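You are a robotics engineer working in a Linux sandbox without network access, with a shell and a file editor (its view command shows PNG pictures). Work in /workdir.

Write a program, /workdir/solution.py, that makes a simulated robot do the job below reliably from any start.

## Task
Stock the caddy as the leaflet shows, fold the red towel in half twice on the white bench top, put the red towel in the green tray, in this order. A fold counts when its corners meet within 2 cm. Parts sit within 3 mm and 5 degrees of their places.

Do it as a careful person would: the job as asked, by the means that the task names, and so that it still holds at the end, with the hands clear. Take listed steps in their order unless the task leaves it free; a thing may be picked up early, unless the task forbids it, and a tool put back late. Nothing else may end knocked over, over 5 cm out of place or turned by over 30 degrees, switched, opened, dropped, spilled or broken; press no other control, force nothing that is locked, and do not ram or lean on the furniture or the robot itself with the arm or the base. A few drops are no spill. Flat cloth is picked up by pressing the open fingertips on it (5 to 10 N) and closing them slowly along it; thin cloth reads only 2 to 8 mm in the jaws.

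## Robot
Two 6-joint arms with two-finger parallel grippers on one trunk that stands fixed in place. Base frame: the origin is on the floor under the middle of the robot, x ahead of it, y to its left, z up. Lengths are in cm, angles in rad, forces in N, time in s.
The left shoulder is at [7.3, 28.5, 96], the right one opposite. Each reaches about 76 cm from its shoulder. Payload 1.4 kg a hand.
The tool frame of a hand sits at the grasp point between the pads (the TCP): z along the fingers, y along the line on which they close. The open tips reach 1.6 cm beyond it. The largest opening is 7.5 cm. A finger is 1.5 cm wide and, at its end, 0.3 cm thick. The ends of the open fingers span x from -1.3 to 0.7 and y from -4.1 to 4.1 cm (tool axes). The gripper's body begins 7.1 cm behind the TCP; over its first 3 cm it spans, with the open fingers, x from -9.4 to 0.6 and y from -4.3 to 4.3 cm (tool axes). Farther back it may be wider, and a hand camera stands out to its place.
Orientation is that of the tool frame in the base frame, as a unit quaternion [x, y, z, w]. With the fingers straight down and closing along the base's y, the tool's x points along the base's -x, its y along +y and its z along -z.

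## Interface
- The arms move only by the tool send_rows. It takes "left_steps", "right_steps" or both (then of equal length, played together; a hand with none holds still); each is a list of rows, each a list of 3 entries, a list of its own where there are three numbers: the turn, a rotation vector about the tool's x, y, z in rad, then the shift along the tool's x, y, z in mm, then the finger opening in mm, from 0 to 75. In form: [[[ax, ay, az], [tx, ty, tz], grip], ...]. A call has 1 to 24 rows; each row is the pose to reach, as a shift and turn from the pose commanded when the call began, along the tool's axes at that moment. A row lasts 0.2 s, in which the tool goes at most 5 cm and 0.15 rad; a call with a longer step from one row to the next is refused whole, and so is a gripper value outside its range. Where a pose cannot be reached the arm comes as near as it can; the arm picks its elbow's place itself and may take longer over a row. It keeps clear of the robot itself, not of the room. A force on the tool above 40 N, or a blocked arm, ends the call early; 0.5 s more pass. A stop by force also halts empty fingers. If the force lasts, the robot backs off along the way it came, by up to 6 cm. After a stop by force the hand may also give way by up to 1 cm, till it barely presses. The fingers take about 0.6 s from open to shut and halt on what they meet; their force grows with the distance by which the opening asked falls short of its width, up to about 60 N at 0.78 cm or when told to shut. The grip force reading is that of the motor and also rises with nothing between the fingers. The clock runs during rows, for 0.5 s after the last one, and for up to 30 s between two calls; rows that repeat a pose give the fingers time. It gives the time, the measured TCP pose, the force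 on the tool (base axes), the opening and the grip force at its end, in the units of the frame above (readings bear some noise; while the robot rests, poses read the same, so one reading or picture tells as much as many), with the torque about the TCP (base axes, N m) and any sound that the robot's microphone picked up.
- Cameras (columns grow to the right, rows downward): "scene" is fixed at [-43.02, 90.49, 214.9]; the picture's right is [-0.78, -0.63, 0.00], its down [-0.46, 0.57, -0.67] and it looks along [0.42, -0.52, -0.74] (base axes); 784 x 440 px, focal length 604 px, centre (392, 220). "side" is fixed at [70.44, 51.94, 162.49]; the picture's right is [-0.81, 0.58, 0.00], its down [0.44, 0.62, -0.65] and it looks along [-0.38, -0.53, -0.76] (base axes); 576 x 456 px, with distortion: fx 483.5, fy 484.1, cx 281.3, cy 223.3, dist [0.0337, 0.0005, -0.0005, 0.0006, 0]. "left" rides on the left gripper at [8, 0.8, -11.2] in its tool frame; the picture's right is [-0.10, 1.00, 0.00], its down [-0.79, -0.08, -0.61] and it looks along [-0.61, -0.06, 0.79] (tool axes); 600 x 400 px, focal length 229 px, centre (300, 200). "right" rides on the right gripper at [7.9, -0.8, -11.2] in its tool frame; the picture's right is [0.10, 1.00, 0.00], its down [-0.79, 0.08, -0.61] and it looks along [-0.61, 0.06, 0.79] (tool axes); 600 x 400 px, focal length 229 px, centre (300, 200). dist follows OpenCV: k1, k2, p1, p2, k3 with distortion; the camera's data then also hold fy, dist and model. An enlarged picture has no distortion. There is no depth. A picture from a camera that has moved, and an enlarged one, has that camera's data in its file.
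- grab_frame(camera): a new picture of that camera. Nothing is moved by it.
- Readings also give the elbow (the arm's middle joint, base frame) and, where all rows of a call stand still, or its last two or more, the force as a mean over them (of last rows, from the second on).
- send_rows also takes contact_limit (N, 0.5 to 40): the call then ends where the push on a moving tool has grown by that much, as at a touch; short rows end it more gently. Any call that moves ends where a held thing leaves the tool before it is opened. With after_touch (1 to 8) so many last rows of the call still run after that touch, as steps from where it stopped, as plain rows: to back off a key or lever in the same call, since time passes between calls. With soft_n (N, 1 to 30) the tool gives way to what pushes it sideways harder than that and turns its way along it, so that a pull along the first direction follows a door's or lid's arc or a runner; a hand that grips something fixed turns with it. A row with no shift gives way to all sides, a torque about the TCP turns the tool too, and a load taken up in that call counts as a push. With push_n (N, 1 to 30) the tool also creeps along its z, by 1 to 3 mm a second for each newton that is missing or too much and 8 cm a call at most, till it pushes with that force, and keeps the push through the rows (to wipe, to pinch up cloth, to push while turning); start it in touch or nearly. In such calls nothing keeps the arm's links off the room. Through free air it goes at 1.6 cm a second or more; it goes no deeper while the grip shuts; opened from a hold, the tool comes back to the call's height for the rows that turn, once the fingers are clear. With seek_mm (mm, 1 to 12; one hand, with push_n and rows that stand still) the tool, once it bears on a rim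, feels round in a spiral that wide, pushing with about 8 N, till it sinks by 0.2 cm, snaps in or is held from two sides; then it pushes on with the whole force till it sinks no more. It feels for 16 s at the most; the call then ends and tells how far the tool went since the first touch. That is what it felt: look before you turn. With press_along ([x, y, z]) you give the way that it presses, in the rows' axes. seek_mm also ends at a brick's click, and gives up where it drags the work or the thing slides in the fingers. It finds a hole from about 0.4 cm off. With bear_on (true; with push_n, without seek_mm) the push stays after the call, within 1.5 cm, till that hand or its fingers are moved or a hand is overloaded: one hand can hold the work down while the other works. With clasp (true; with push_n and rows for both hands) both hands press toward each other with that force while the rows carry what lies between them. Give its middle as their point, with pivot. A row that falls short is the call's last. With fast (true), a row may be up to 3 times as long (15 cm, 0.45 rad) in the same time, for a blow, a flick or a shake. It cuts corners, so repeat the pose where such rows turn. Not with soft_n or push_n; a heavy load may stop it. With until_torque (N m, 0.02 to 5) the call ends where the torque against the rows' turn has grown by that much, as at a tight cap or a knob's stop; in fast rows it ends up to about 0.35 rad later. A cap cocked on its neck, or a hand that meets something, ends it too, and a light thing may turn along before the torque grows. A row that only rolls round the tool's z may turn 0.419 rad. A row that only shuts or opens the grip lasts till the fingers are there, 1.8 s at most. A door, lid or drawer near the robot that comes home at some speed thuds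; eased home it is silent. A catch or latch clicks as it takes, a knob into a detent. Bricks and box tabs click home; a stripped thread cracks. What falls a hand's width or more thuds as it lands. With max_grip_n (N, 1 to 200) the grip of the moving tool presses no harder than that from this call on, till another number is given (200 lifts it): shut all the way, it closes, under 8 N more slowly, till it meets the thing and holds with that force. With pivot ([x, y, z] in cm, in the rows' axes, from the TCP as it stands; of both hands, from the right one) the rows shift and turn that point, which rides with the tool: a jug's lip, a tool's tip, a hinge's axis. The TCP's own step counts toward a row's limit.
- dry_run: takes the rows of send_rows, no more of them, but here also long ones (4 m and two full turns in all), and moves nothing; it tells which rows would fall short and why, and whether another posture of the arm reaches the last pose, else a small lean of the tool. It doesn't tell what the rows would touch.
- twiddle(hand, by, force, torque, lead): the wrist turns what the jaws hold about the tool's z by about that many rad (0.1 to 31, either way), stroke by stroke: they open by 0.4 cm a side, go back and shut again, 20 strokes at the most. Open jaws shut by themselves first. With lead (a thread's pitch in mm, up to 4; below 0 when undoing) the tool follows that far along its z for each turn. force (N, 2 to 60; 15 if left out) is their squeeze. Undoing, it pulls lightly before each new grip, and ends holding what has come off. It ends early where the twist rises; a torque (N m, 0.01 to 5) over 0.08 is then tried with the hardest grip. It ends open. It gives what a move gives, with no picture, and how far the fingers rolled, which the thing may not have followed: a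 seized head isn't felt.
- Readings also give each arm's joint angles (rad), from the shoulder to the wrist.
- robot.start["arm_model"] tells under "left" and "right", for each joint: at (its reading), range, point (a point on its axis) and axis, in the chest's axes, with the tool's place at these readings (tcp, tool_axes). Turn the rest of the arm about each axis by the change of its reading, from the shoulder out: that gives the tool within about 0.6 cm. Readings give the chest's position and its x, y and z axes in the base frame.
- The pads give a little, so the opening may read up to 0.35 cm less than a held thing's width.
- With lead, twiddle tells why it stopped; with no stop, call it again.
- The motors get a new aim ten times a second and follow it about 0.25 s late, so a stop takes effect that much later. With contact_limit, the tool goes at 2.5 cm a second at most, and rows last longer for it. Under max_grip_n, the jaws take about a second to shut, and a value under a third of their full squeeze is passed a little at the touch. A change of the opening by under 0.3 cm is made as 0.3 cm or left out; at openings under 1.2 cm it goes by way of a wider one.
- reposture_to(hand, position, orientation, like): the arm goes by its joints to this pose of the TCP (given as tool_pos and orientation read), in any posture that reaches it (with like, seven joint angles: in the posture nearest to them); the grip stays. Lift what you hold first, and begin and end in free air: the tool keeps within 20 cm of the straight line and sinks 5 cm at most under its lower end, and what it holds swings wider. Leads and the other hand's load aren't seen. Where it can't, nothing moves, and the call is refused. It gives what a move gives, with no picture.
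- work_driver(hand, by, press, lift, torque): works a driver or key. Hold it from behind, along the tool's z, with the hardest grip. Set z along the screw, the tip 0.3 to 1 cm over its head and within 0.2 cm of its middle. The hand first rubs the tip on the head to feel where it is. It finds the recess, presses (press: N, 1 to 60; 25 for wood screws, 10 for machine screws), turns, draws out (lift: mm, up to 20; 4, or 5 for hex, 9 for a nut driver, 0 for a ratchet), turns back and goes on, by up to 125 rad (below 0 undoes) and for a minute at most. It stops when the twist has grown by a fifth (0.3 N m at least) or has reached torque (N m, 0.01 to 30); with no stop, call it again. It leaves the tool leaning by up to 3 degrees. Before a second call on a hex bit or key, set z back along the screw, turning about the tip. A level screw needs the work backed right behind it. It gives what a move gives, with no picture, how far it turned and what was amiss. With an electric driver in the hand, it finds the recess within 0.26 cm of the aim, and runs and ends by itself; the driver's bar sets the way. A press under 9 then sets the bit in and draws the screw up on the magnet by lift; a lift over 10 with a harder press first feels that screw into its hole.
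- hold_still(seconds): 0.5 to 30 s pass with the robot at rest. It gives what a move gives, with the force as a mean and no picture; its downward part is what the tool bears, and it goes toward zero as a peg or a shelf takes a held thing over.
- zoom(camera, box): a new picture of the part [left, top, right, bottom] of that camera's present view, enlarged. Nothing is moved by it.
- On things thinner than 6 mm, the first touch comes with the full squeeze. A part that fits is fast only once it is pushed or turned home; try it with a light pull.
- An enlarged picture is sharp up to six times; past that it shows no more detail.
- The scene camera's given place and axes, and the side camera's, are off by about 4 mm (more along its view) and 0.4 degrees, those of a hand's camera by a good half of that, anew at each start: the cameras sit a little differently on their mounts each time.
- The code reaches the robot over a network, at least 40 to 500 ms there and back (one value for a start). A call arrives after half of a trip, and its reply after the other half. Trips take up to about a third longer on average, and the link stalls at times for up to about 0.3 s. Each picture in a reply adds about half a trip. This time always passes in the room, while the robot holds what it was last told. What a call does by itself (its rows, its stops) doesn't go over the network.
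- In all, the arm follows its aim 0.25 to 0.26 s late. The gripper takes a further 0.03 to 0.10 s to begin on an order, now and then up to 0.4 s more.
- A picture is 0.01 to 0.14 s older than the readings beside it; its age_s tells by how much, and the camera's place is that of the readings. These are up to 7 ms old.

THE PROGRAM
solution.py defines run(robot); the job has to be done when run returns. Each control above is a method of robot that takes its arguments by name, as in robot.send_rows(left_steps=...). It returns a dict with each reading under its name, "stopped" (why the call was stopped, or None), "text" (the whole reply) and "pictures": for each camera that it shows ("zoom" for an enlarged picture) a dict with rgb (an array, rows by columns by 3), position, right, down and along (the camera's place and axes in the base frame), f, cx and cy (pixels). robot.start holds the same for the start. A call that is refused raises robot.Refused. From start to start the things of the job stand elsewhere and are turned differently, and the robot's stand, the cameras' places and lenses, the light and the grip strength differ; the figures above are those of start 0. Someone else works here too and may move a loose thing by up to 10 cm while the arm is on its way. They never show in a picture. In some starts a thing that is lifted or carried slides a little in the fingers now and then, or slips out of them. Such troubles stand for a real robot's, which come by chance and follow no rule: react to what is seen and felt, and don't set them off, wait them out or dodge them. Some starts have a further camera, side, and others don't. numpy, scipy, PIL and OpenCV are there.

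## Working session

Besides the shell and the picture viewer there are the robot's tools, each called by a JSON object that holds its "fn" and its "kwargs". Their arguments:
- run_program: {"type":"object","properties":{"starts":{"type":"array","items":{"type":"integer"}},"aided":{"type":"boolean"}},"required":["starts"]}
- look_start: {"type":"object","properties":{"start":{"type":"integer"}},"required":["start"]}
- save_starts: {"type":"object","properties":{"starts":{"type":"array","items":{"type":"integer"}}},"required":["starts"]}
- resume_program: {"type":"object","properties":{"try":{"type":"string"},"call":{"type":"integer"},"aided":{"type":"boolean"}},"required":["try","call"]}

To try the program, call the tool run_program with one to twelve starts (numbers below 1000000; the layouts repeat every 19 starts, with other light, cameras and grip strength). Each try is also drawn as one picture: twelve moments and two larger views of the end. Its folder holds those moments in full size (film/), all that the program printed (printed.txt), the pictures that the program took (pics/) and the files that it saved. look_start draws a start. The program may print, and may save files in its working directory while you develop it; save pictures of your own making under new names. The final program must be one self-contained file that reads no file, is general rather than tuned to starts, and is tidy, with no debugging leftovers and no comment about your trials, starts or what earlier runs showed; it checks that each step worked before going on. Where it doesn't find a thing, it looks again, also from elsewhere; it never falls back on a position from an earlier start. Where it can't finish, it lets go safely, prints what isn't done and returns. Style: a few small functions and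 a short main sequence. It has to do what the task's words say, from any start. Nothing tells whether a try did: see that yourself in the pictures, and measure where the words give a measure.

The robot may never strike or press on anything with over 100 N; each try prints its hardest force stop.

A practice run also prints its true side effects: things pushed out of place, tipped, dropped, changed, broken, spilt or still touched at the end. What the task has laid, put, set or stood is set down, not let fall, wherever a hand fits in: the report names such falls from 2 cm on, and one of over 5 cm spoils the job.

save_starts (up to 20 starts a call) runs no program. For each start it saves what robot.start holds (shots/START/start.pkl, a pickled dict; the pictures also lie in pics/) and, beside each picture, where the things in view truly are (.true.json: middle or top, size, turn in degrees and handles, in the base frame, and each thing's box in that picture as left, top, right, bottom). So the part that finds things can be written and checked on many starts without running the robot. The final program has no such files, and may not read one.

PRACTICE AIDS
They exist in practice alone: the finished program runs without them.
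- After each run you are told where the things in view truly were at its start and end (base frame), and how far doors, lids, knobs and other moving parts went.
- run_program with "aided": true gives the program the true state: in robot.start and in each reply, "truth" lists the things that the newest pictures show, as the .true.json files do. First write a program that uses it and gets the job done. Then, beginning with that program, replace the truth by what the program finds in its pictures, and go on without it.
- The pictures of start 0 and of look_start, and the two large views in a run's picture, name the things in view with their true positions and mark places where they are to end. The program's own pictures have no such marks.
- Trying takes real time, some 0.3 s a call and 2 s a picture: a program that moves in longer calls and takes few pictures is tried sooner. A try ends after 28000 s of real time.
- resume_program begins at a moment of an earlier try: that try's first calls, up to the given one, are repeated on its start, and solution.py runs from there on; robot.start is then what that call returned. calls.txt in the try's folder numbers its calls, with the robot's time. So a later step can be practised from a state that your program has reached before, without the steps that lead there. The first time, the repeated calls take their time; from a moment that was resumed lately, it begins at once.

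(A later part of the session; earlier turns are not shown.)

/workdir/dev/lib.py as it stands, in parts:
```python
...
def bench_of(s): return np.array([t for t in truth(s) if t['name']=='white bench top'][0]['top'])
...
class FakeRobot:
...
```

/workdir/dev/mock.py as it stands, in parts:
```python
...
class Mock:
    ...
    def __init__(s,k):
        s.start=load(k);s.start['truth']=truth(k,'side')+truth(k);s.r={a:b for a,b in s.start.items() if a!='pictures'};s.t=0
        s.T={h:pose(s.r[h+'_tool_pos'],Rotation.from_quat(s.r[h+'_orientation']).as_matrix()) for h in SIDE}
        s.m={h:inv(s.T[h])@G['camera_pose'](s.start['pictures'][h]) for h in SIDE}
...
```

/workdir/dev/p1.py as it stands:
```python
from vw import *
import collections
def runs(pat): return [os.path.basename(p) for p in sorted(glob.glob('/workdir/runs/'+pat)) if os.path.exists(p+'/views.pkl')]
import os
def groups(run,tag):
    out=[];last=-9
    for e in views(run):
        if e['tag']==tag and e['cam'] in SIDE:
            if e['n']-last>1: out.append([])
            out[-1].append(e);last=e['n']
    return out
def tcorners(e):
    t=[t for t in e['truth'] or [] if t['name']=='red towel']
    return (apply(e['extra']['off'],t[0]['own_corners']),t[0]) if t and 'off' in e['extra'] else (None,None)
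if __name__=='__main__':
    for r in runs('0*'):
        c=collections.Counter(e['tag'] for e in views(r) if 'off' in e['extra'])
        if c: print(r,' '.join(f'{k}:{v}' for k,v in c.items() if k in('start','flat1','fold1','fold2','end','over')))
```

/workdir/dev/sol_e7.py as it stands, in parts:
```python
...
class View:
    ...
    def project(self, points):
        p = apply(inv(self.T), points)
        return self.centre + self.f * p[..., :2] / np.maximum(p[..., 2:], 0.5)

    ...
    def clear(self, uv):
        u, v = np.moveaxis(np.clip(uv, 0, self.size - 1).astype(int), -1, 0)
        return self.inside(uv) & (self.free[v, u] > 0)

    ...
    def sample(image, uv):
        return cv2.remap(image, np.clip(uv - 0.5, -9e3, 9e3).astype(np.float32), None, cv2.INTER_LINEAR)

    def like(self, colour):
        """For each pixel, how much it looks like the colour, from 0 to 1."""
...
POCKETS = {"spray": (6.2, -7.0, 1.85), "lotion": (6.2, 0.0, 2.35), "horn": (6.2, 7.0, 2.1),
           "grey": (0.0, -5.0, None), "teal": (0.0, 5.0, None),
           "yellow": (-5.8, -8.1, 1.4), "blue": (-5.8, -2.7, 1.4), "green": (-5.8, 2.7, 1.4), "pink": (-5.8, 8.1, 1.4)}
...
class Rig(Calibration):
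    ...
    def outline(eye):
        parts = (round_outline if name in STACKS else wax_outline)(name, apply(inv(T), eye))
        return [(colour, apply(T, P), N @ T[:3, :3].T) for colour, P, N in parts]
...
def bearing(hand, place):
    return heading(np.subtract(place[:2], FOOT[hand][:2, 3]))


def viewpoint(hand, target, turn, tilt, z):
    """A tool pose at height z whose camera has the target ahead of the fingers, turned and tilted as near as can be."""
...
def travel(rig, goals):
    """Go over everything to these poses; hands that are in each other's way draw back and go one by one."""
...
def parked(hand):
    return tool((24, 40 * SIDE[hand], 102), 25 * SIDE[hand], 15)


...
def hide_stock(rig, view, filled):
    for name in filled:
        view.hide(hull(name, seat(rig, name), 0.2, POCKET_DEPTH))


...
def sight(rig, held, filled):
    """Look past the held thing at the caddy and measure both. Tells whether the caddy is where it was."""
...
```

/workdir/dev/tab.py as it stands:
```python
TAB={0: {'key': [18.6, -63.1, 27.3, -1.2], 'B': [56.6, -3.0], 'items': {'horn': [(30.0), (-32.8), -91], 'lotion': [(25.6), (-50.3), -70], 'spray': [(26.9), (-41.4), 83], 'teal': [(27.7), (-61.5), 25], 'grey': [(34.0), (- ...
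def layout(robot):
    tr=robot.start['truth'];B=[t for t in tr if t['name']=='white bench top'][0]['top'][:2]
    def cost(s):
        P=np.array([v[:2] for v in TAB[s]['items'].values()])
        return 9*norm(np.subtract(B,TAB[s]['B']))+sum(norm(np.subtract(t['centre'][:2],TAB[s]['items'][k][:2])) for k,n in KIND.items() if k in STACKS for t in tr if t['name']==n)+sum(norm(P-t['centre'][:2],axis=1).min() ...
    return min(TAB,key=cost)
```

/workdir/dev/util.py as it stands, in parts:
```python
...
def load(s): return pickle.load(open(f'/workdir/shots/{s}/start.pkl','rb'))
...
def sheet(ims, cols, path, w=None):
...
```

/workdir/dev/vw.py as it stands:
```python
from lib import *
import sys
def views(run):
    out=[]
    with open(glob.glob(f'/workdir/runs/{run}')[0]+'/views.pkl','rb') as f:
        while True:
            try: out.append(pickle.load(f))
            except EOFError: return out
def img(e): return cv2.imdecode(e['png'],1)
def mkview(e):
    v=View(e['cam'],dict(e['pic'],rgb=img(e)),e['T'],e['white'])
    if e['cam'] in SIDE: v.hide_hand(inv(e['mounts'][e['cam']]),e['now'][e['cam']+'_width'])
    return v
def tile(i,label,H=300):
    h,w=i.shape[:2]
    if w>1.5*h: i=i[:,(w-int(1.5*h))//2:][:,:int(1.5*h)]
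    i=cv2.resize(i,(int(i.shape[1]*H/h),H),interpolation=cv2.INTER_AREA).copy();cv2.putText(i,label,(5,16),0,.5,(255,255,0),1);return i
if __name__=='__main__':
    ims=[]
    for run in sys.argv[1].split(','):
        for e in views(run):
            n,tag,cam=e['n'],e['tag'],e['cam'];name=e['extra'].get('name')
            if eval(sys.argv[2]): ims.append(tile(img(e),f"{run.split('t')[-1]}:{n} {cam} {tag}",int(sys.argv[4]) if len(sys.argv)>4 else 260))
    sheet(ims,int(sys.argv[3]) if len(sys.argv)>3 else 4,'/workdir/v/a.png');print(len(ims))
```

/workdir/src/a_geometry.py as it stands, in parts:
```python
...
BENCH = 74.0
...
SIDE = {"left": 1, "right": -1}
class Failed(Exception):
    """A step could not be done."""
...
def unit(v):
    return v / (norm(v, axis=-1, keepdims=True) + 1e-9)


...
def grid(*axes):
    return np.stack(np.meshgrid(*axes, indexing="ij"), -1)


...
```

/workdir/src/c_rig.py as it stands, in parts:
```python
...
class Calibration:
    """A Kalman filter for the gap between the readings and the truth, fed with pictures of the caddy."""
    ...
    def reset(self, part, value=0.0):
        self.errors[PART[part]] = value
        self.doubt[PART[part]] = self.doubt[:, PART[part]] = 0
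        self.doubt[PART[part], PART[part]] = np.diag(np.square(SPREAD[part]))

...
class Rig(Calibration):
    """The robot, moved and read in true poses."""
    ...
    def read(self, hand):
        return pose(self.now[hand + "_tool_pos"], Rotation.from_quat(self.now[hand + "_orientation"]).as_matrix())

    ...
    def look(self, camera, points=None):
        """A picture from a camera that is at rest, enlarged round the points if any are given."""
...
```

```bash
cd /workdir/runs; for d in 011_start18 007_start18 011_start8 012_start26 013_start56; do echo $d;  sed -n '/ start w/,/flat1/p' $d/log.txt | head -12 | cut -d']' -f2- | cut -c1-175; done
```

```text
011_start18
 start w 7.5 7.5 22.3 8.9 74.3 | 36.8 13.8 74.3 | 48.6 10.3 76.9 | 27.3 -5.4 74.3 0.34 79.9 tips
 over left w 3.6 7.5 22.3 8.9 74.3 | 36.8 13.8 74.3 | 48.6 10.3 76.9 | 27.3 -5.4 74.3 0.34 79.9 tips
 pinched left w 0.38 7.5 23.9 9.3 76.2 | 36.8 13.7 74.3 | 48.6 10.3 76.8 | 27.7 -7.2 74.3 0.35 79.7 tips [23.5  9.4 76.4]
 NOTE left  ached as far as the arm can: row 8 (row 8: the arm would meet the robot's body; short by 0.1 cm and 0.052 rad) pinched left
 over right w 0.35 3.95 23.2 8.5 77.0 | 36.8 13.7 74.3 | 48.4 10.2 77.1 | 26.2 -1.8 74.3 0.29 81.4 tips [23.   8.8 76.9]
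 pinched right w 0.35 0.33 23.2 8.5 77.0 | 36.8 13.8 74.3 | 48.3 9.9 77.4 | 25.9 -1.2 76.8 0.29 81.4 tips [23.   8.8 77. ] [26.8 -0.4 76.1]
 NOTE left  proached as far as the arm can: row 6 (row 6: the arm would meet the other arm; short by 0.5 cm and 0.017 rad) pinched right
 hang1 w 0.35 0.3 35.0 13.2 105.2 | 41.3 14.9 80.1 | 39.5 5.0 83.4 | 34.0 -2.4 105.7 0.14 111.4 tips [ 35.   13.3 105.2] [ 35.   -1.5 105.2]
 NOTE left  proached as far as the arm can: row 10 (row 10: the arm would meet the other arm; short by 0.6 cm and 0.0 rad) hang1
 laid1 w 0.35 0.2 42.4 13.8 91.2 | 55.1 16.2 74.8 | 49.0 5.3 74.6 | 40.8 -2.9 91.4 0.18 96.4 tips [42.3 14.1 91.2] [41.5 -1.9 90.7]
 NOTE left  approached as far as the arm can: row 1 (row 1: the arm would meet the other arm; short by 0.9 cm and 0.0 rad) laid1
 flat1 w 7.5 7.47 37.5 15.4 74.4 | 55.2 16.2 74.7 | 49.0 5.3 74.3 | 37.0 3.4 74.5 0.26 81.7 tips
007_start18
 start w 7.5 7.45 22.4 8.9 74.3 | 36.9 13.8 74.3 | 48.7 10.3 76.9 | 27.4 -5.4 74.3 0.34 79.9 tips
 over left w 3.6 7.45 22.4 8.9 74.3 | 36.9 13.8 74.3 | 48.7 10.3 76.9 | 27.4 -5.4 74.3 0.34 79.9 tips
 pinched left w 0.3 7.45 24.2 9.2 76.2 | 36.9 13.6 74.4 | 48.7 10.2 76.8 | 27.6 -7.1 74.3 0.35 79.9 tips [23.5  9.4 76.4]
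 NOTE right approached as far as the arm can: row 5 (row 5: the arm would meet the other arm; short by 1.2 cm and 0.0 rad) pinched left
 over right w 0.25 3.95 21.8 15.0 77.0 | 35.5 20.1 74.3 | 47.1 7.0 76.8 | 26.9 6.6 74.3 0.28 80.5 tips [21.  15.3 77. ]
 NOTE right approached as far as the arm can: row 1 (row 1: the arm would meet the other arm; short by 1.2 cm and 0.0 rad) over right
 NOTE right proached as far as the arm can: row 1 (row 1: the arm would meet the other arm; short by 1.3 cm and 0.017 rad) over right
 pinched right w 0.25 0.0 21.7 15.0 77.0 | 35.5 20.1 74.3 | 47.1 7.0 76.8 | 26.9 6.6 74.3 0.28 80.5 tips [21.  15.4 77. ] [28.4  6.9 84.7]
 hang1 w 0.23 0.0 35.2 24.8 105.2 | 41.4 24.8 80.4 | 43.9 15.4 87.7 | 36.0 16.7 99.3 0.12 112.3 tips [ 34.9  25.  105. ] [ 35.1 -13.2 105.1]
 laid1 w 0.23 0.0 28.9 24.9 75.1 | 52.3 31.1 74.8 | 51.8 16.0 74.3 | 37.9 15.2 74.3 0.29 81.1 tips [28.2 25.2 75.1] [ 27.5 -13.3  75. ]
 flat1 w 7.5 7.45 26.8 24.9 75.1 | 51.4 31.3 74.8 | 51.5 16.0 74.3 | 37.4 15.5 74.3 0.34 79.8 tips
011_start8
 start w 7.5 7.5 37.3 -3.5 74.3 | 51.5 0.4 74.3 | 63.8 -1.9 76.3 | 43.8 -19.6 74.3 0.34 79.6 tips
 over left w 3.59 7.5 37.3 -3.5 74.3 | 51.5 0.4 74.3 | 63.8 -1.9 76.3 | 43.8 -19.6 74.3 0.34 79.6 tips
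 pinched left w 0.36 7.5 37.5 -3.1 76.0 | 51.5 0.6 74.4 | 63.7 -2.1 76.6 | 42.8 -18.0 74.3 0.33 80.1 tips [38.1 -3.1 75.6]
 over right w 0.29 4.07 37.6 -3.4 77.4 | 51.4 0.7 74.4 | 63.8 -2.5 76.8 | 41.2 -15.0 74.3 0.31 81.0 tips [38.3 -3.8 77.1]
 pinched right w 0.29 0.34 37.6 -3.4 77.4 | 51.4 0.7 74.4 | 64.1 -4.5 77.1 | 40.3 -14.7 75.5 0.3 81.0 tips [38.3 -3.7 77.1] [ 41.9 -13.8  76. ]
 NOTE left  proached as far as the arm can: row 9 (row 9: the arm would meet the other arm; short by 0.5 cm and 0.035 rad) pinched right
 hang1 w 0.25 0.34 35.2 14.5 105.4 | 35.4 17.1 78.5 | 32.6 -16.8 80.6 | 34.6 -13.5 104.1 0.18 106.2 tips [ 35.9  13.9 105.1] [ 35.9 -12.5 105.3]
 laid1 w 0.25 0.32 27.5 14.4 75.2 | 51.0 14.6 74.6 | 53.9 -20.5 74.3 | 26.5 -14.2 74.1 0.72 77.1 tips [27.8 13.9 74.8] [ 27.5 -12.6  74.9]
 flat1 w 7.48 7.5 27.5 14.0 75.6 | 51.0 14.6 74.6 | 53.9 -20.5 74.3 | 26.4 -11.8 74.3 0.73 77.0 tips
012_start26
 start w 7.5 7.5 25.6 10.3 74.3 | 39.7 13.6 74.3 | 52.0 11.3 76.9 | 32.9 -7.8 74.3 0.35 79.5 tips
 over w 3.81 3.84 25.6 10.3 74.3 | 39.7 13.6 74.3 | 52.0 11.3 76.9 | 32.9 -7.8 74.3 0.35 79.5 tips
 NOTE right approached as far as the arm can: row 3 (row 3: the arm would meet the other arm; short by 0.9 cm and 0.0 rad) over
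 NOTE left  approached as far as the arm can: row 3 (row 3: the arm would meet the other arm; short by 0.4 cm and 0.0 rad) over
 pinched w 0.39 0.42 26.5 9.6 75.4 | 39.6 13.7 74.3 | 52.6 9.8 77.1 | 32.0 -6.7 75.6 0.33 79.4 tips [26.7  9.7 75. ] [32.7 -6.  75.7]
 NOTE left  proached as far as the arm can: row 1 (row 1: the arm would meet the other arm; short by 1.2 cm and 0.052 rad) pinched
 BLOCKED pinched run_ x_spread
 hang1 w 0.37 0.42 34.3 21.0 105.6 | 34.7 25.3 86.0 | 38.6 -8.2 80.5 | 34.4 -5.4 105.3 0.27 109.1 tips [ 34.7  20.9 105.1] [ 35.1  -4.6 105.5]
 laid1 w 0.37 0.42 24.8 20.5 75.1 | 43.0 23.6 75.0 | 51.8 -10.8 74.3 | 24.7 -5.5 74.9 0.67 77.7 tips [24.9 20.7 74.8] [24.9 -4.7 74.9]
 flat1 w 7.46 7.48 23.2 19.6 74.7 | 43.0 23.6 74.9 | 51.8 -10.8 74.3 | 23.9 -4.5 75.5 0.68 77.8 tips
013_start56
 start w 7.5 7.5 22.3 8.9 74.3 | 36.7 13.9 74.3 | 48.6 10.5 76.9 | 27.3 -5.4 74.3 0.34 79.9 tips
 yaws [ 0. 50.] [27. 10.] 13.786703591938963
 over w 3.8 3.76 22.3 8.9 74.3 | 36.7 13.9 74.3 | 48.6 10.5 76.9 | 27.3 -5.4 74.3 0.34 79.9 tips
 NOTE left  proached as far as the arm can: row 2 (row 2: the arm would meet the other arm; short by 0.3 cm and 0.087 rad) over
 BLOCKED over press gather
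 NOTE left  proached as far as the arm can: row 1 (row 1: the arm would meet the other arm; short by 0.6 cm and 0.105 rad) over
 BLOCKED over press gather
 pinched w 0.0 0.0 22.3 8.9 74.3 | 36.7 13.9 74.3 | 48.6 10.5 76.9 | 27.3 -5.4 74.3 0.34 79.9 tips [22.9  9.3 83.4] [27.7 -4.1 82.4]
 start w 7.48 7.5 22.3 8.9 74.3 | 36.7 13.9 74.3 | 48.6 10.5 76.9 | 27.3 -5.4 74.3 0.34 79.9 tips
 yaws [ 0. 50.] [25.  7.] 14.21111351927829
 over w 3.78 3.8 22.3 8.9 74.3 | 36.7 13.9 74.3 | 48.6 10.5 76.9 | 27.3 -5.4 74.3 0.34 79.9 tips
 NOTE left  pproached as far as the arm can: row 3 (row 3: the arm would meet the other arm; short by 0.5 cm and 0.14 rad) over
```

```bash
cd /workdir && cp -r src dev/src_013 && cat > src/h_patch.py <<'EOF'


# ---------------------------------------------------------------- seeing the towel and the tray

LONG, SHORT = 41.7, 29.2


class Patch:
    """The outline, on a level over the bench, of the largest thing that has a colour in all views that show it."""

    def __init__(self, views, colour, level, middle, span=36):
        axis, shares = np.linspace(-span, span, 601), []
        plan = grid(middle[0] + axis, middle[1] + axis, [BENCH + level])[:, :, 0]
        for view in views:
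            uv = view.project(plan)
            share = cv2.morphologyEx(view.sample(view.like(colour), uv), cv2.MORPH_CLOSE, np.ones((5, 5)))
            shares.append(np.where(view.clear(uv), share, np.inf))
        least = np.min(shares, 0)
        mask = cv2.morphologyEx(np.uint8((least > 0.5) & (least < np.inf)), cv2.MORPH_OPEN, np.ones((2, 2)), anchor=(0, 0))
        contours, _ = cv2.findContours(np.roll(mask, (1, 1), (0, 1)), cv2.RETR_EXTERNAL, cv2.CHAIN_APPROX_NONE)
        j, i = max(contours, key=cv2.contourArea, default=np.zeros((1, 1, 2), int))[:, 0].T
        self.outline = plan[i, j, :2].astype(np.float32)
        self.area = cv2.contourArea(self.outline)
        if self.area < 60:
            raise Failed(f"the {colour} is not to be seen")
        self.whole = not ndimage.maximum_filter(least == np.inf, 5, mode="constant", cval=True)[i, j].any()
        middle, size, yaw = cv2.minAreaRect(self.outline)
        self.middle, self.size = np.array(middle), np.array(sorted(size))
        self.yaw = (yaw + 90 * (size[1] > size[0]) + 90) % 180 - 90

    def measures(self, sides, slack):
        """Whether it is a rectangle with about these sides."""
        return bool((abs(self.size - sorted(sides)) < slack).all() and self.area > 0.86 * self.size.prod())

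    def along(self, corner, way, distance):
        """The outline's point at a distance from a corner, most nearly in a direction."""
        off = self.outline - corner
        return self.outline[(unit(off) @ way - abs(norm(off, axis=1) - distance)).argmax()]

    def far_corner(self, side):
        """The corner away from the robot on the left or right, and the directions of its edges: back, and inward."""
        tip = self.outline[(self.outline @ (1, side)).argmax()]
        back, inward = (unit(self.along(tip, way, 11) - self.along(tip, way, 1.5)) for way in ((-1, 0), (0, -side)))
        return tip, back, inward

    def near_corners(self):
        """The ends of the longest side that faces the robot, for each hand."""
        a = cv2.approxPolyDP(cv2.convexHull(self.outline), 0.5, True)[:, 0]
        b = np.roll(a, 1, 0)
        k = (abs(a - b)[:, 1] * np.sign(np.linalg.det(np.stack([a - b, self.middle - a], 1)) * (b - a)[:, 1])).argmax()
        return dict(zip(("right", "left"), sorted((a[k], b[k]), key=lambda corner: corner[1])))


def see_towel(rig, hands, level, middle):
    views = [rig.look(hand) for hand in hands]
    for view in views:
        hide_stock(rig, view, POCKETS)
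    return Patch(views, "towel", level, middle)


def overlook(rig, middle, hands):
    """Bring the hands' cameras over a place and park the other hand."""
    targets = {hand: np.r_[middle + (-4, 11 * SIDE[hand] * (len(hands) - 1)), BENCH] for hand in hands}
    rig.opening.update(left=7.5, right=7.5)
    travel(rig, {hand: viewpoint(hand, targets[hand], -0.4 * bearing(hand, targets[hand]), 8, 103) if hand in hands
                 else parked(hand) for hand in SIDE})


def search(rig, see, hands, places):
    """Look for a patch at these places in turn, and follow it until all of it is in sight."""
    for middle in places:
        try:
            for _ in range(3):
                overlook(rig, np.clip(middle, (28, -25), (62, 60)), hands)
                patch = see(middle)
                if patch.whole or norm(patch.middle - middle) < 2:
                    break
                middle = patch.middle
            return patch
        except Failed as failure:
            missing = failure
    raise missing


def find_towel(rig, middle):
    return search(rig, lambda middle: see_towel(rig, SIDE, 0.5, middle), SIDE, [middle, (35, 15), (55, -10), (55, 25)])


def find_tray(rig):
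    def see(middle):
        tray = Patch([rig.look("left")], "tray", 3.5, middle)
        if tray.area < 200:
            raise Failed("the tray is not to be seen")
        return tray

    return search(rig, see, ["left"], [(45, 40), (35, 55), (58, 25), (35, 15)])


def bench_edge(rig):
    """How far ahead the bench begins."""
    view, xs = rig.look("scene"), np.arange(12, 46, 0.2)
    plan = grid(xs, rig.caddy()[1, 3] + np.arange(10, 100), [BENCH])[:, :, 0]
    bare = (norm(view.sample(view.tones, view.project(plan)), axis=2) < 0.2).mean(1)
    return xs[ndimage.gaussian_filter1d(bare, 2, order=1).argmax()]
EOF
cd dev && cat > p3.py <<'EOF'
from p1 import *
class R:
    def __init__(s,e): s.e=e
    def caddy(s): return Calibration.caddy(s,s.e['errors'])
def patch(g,level,mid,hands=SIDE):
    V=[mkview(e) for e in g if e['cam'] in hands and e['pic']['f']<300]
    for v in V: hide_stock(R(g[0]),v,POCKETS)
    return Patch(V,'towel',level,mid)
if __name__=='__main__':
    E=[]
    for r in runs('00[67]*')+runs('01*'):
        G=groups(r,'start')
        if not G: continue
        g=G[0];C,t=tcorners(g[-1])
        if C is None: continue
        p=patch(g,.5,C.mean(0)[:2]);K=p.near_corners();e=np.r_[K['left']-C[0,:2],K['right']-C[3,:2]];E.append(e)
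        if abs(e).max()>.8: print(r,e,p.whole,round(p.area))
    print(len(E),np.median(E,0),np.std(E,0))
    for s in range(19):
        st=load(s);rig=Rig(FakeRobot(st));B=bench_of(s);rig.reset('caddy',[*(B[:2]+[-8.5,-37.5]),0]);rig.look=lambda c:rig.view(c,st['pictures'][c])
        print('%.1f:%.1f'%(B[0]-36,bench_edge(rig)),end=' ')
EOF
python3 p3.py
```

```text
006_start0 [-0.11  0.43 -0.04  0.89] True 436
006_start1 [ 4.46 -3.24  7.52 -3.71] True 540
006_start11 [ 0.14  0.58 -0.31  0.9 ] True 422
006_start18 [-0.07  0.64 -0.26  0.9 ] True 413
006_start7 [ 0.3   0.21 -0.59  2.01] True 418Traceback (most recent call last):
  File "/workdir/dev/p3.py", line 16, in <module>
    p=patch(g,.5,C.mean(0)[:2]);K=p.near_corners();e=np.r_[K['left']-C[0,:2],K['right']-C[3,:2]];E.append(e)
  File "/workdir/dev/p3.py", line 8, in patch
    return Patch(V,'towel',level,mid)
  File "/workdir/src/h_patch.py", line 18, in __init__
    least = np.min(shares, 0)
    return _wrapreduction(a, np.minimum, 'min', axis, None, out,
                          keepdims=keepdims, initial=initial, where=where)
    return ufunc.reduce(obj, axis, dtype, out, **passkwargs)
           ~~~~~~~~~~~~^^^^^^^^^^^^^^^^^^^^^^^^^^^^^^^^^^^^^
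ValueError: zero-size array to reduction operation minimum which has no identity
```

```bash
cd /workdir && python3 - <<'EOF'
p='src/h_patch.py';s=open(p).read()
a=s.index('        mask = cv2.morph');b=s.index('        j, i = max(')
s=s[:a]+'        contours, _ = cv2.findContours(np.uint8((least > 0.5) & (least < np.inf)), cv2.RETR_EXTERNAL, cv2.CHAIN_APPROX_NONE)\n'+s[b:]
a=s.index('        a = cv2.approxPolyDP');b=s.index('\n\ndef see_towel')
s=s[:a]+'''        ring = cv2.approxPolyDP(cv2.convexHull(self.outline), 0.5, True)[:, 0]
        k = (np.roll(ring, 1, 0) - ring)[:, 1].argmax()
        return {"left": ring[k - 1], "right": ring[k]}
'''+s[b:]
open(p,'w').write(s)
EOF
cd dev && sed -i "s/V=\[mkview(e) for e in g if e\['cam'\] in hands and e\['pic'\]\['f'\]<300\]/V=[mkview([e for e in g if e['cam']==h][0]) for h in hands]/" p3.py && python3 p3.py
```

```text
Traceback (most recent call last):
  File "/workdir/dev/p3.py", line 16, in <module>
    p=patch(g,.5,C.mean(0)[:2]);K=p.near_corners();e=np.r_[K['left']-C[0,:2],K['right']-C[3,:2]];E.append(e)
  File "/workdir/dev/p3.py", line 6, in patch
    V=[mkview([e for e in g if e['cam']==h][0]) for h in hands]
              ~~~~~~~~~~~~~~~~~~~~~~~~~~~~~^^^
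IndexError: list index out of range
```

```bash
cd /workdir/dev && sed -i "s/        g=G\[0\];C,t=tcorners(g\[-1\])/        g=sum(G[:1 if len({e['cam'] for e in G[0]})>1 else 2],[]);C,t=tcorners(g[-1])/; s/        if C is None: continue/        if C is None or len({e['cam'] for e in g})<2: continue/" p3.py && python3 p3.py
```

```text
011_start0 [0.25 0.19 0.32 1.01] True 405
011_start18 [ 0.17  0.52 -0.15  1.02] True 385
011_start3 [ 0.32  0.04 -0.38  0.98] True 395
011_start6 [ 0.33 -0.2   0.26  0.83] True 395
011_start7 [ 0.3   0.09 -0.47  1.89] True 398
011_start9 [ 0.3  -0.22  0.52  1.16] True 397
012_start19 [5.15 4.99 5.15 5.45] True 414
012_start25 [10.44 -0.48 10.24  0.88] True 399
012_start26 [ 0.32  0.03 -0.3   1.31] True 398
012_start27 [ 0.3   0.25 -0.14  1.25] True 386
012_start28 [-11.71   0.41 -13.27   0.85] False 355
013_start38 [0.38 0.12 0.42 0.93] True 407
013_start41 [ 0.31  0.35 -0.56  1.21] True 387
013_start44 [0.23 0.21 0.19 0.86] True 399
013_start45 [ 0.17  0.18 -0.08  1.28] True 393
013_start47 [ 0.31 -0.06  0.25  1.1 ] True 394
013_start56 [ 0.18  0.54 -0.08  1.12] True 381
32 [0.3  0.11 0.24 0.84] [2.91 0.88 3.11 0.87]
20.6:21.2 20.6:17.8 35.6:33.6 25.6:24.4 25.6:24.8 25.6:24.6 20.6:18.4 20.6:22.2 25.6:24.6 30.6:29.2 25.6:24.4 25.6:24.8 30.6:28.8 20.6:12.6 30.6:29.0 30.6:27.2 20.6:18.8 25.6:25.2 15.6:19.4 
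```

```bash
cd /workdir/dev && cat > p4.py <<'EOF'
from p1 import *
ims=[]
for s in (2,9,13,15,1,12,3,16):
    st=load(s);rig=Rig(FakeRobot(st));B=bench_of(s);v=rig.view('scene',st['pictures']['scene'])
    xs=np.arange(46,12,-.2);P=grid(xs,B[1]+np.arange(69,-30,-.2),[74])[:,:,0];im=v.sample(v.rgb,v.project(P)).astype(np.uint8)
    k=int((46-(B[0]-36))/.2);im[k,::12]=(0,255,255);ims.append(im)
sheet(ims,2,'/workdir/v/a.png')
EOF
python3 p4.py
```

```text
(no output)
```

View /workdir/v/a.png

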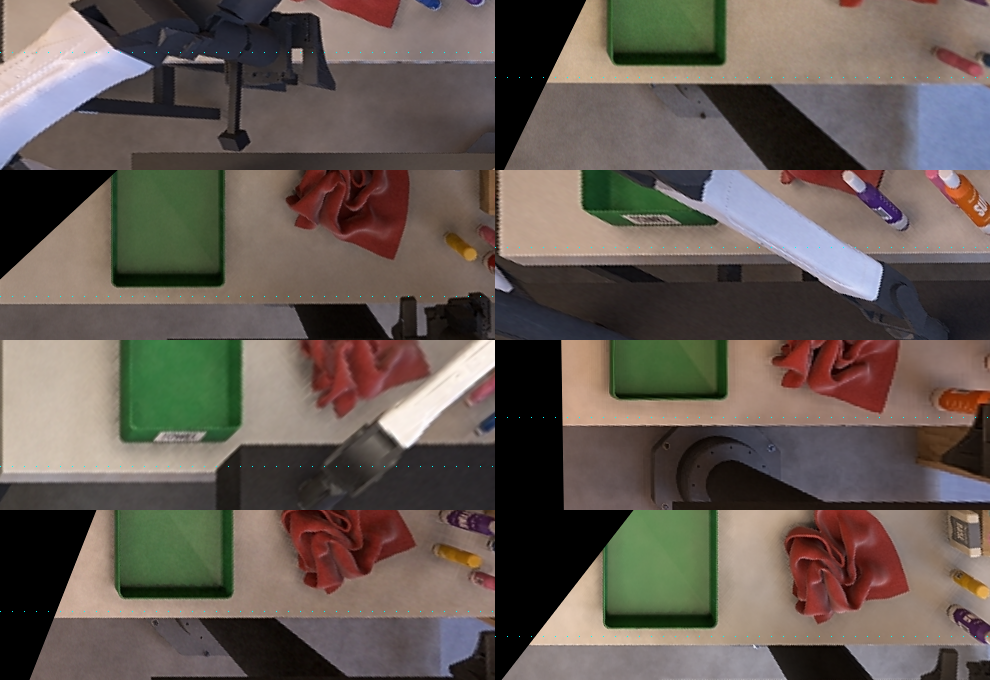

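```bash
cd /workdir && python3 - <<'EOF'
p='src/h_patch.py';s=open(p).read()
a=s.index('def bench_edge')
s=s[:a]+'''def bench_edge(rig):
    """How far ahead the bench begins: at the last straight border that has the bare top behind it."""
    view, xs = rig.look("scene"), np.arange(12, 46, 0.2)
    tones = view.sample(view.tones, view.project(grid(xs, rig.caddy()[1, 3] + np.arange(10, 90), [BENCH])[:, :, 0]))
    step = np.minimum(norm(ndimage.gaussian_filter1d(tones, 1.5, 0, order=1), axis=2), 0.04)
    border = np.median(step * (norm(np.roll(tones, -6, 0), axis=2) < 0.35), 1)
    return xs[border.argmax()]
'''
open(p,'w').write(s)
EOF
cd dev && cat > p5.py <<'EOF'
from p1 import *
for s in range(19):
    st=load(s);rig=Rig(FakeRobot(st));B=bench_of(s);rig.reset('caddy',[*(B[:2]+[-8.5,-37.5]),0]);rig.look=lambda c:rig.view(c,st['pictures'][c])
    print('%d %.1f:%.1f'%(s,B[0]-37.5,bench_edge(rig)-B[0]+37.5),end=' | ')
EOF
python3 p5.py; ls ../shots | tr '\n' ' '
```

```text
0 19.1:1.3 | 1 19.1:6.7 | 2 34.1:-18.9 | 3 24.1:0.1 | 4 24.1:-0.5 | 5 24.1:-0.1 | 6 19.1:-0.1 | 7 19.1:2.5 | 8 24.1:0.1 | 9 29.1:-0.1 | 10 24.1:-0.5 | 11 24.1:-0.1 | 12 29.1:-0.7 | 13 19.1:-0.1 | 14 29.1:-0.3 | 15 29.1:-2.1 | 16 19.1:-0.3 | 17 24.1:0.9 | 18 14.1:4.5 | 0 1 10 11 12 13 14 15 16 17 18 2 3 4 5 6 7 8 9 
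```

```bash
cd /workdir && python3 - <<'EOF'
p='src/h_patch.py';s=open(p).read()
a=s.index('def bench_edge')
s=s[:a]+'''def bench_edge(rig, y):
    """How far ahead the bench begins: at a straight border with the bare top behind it, or else under the robot's plate."""
    overlook(rig, np.array([32, y]), SIDE)
    xs, borders = np.arange(20, 46, 0.2), []
    for view in map(rig.look, SIDE):
        uv = view.project(grid(xs, y + np.arange(-24, 25), [BENCH])[:, :, 0])
        tones, seen = view.sample(view.tones, uv), ndimage.minimum_filter1d(view.clear(uv), 13, 0)
        step = np.minimum(norm(ndimage.gaussian_filter1d(tones, 1.5, 0, order=1), axis=2), 0.04)
        borders.append((step * seen * (norm(np.roll(tones, -6, 0), axis=2) < 0.4)).mean(1))
    border = np.max(borders, 0)
    return xs[border.argmax() * (border.max() > 0.018)]
'''
open(p,'w').write(s)
EOF
cd dev && cat > p5.py <<'EOF'
from p1 import *
exec(open('tab.py').read().split('def layout')[0])
import lib
src=open('../src/h_patch.py').read();src=src[src.index('def bench_edge'):].replace('    overlook(rig, np.array([32, y]), SIDE)\n','').replace("    return xs[border.argmax() *","    print('%.3f'%border.max(),end=' ');return xs[border.argmax() *");exec(src)
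for r in runs('013*')+runs('011*'):
    G=groups(r,'flat1')
    if not G: continue
    g=G[0];B=TAB[int(r.split('t')[-1])%19]['B']
    class Q:
        def look(s,h): return mkview([e for e in g if e['cam']==h][0])
    try: print(r[-7:],'%.1f:%.1f'%(B[0]-37.5,bench_edge(Q(),B[1])),end=' | ')
    except IndexError: pass
EOF
python3 p5.py
```

```text
0.024 start38 19.1:20.6 | 0.007 start40 34.1:20.0 | 0.024 start41 24.1:25.2 | 0.025 start42 24.1:24.6 | 0.020 start44 19.1:20.2 | 0.024 start45 19.1:20.2 | 0.024 start46 24.1:24.2 | 0.005 start47 29.1:20.0 | 0.028 start50 29.1:29.2 | 0.028 start52 29.1:29.6 | 0.010 start53 29.1:20.0 | 0.025 _start0 19.1:20.2 | 0.025 start12 29.1:29.4 | 0.027 start14 29.1:29.0 | 0.027 start15 29.1:29.4 | 0.012 start18 14.1:20.0 | 0.033 _start2 34.1:44.8 | 0.024 _start3 24.1:24.0 | 0.025 _start4 24.1:24.0 | 0.020 _start6 19.1:20.2 | 0.015 _start7 19.1:20.0 | 0.029 _start8 24.1:24.4 | 0.026 _start9 29.1:29.8 | 
```

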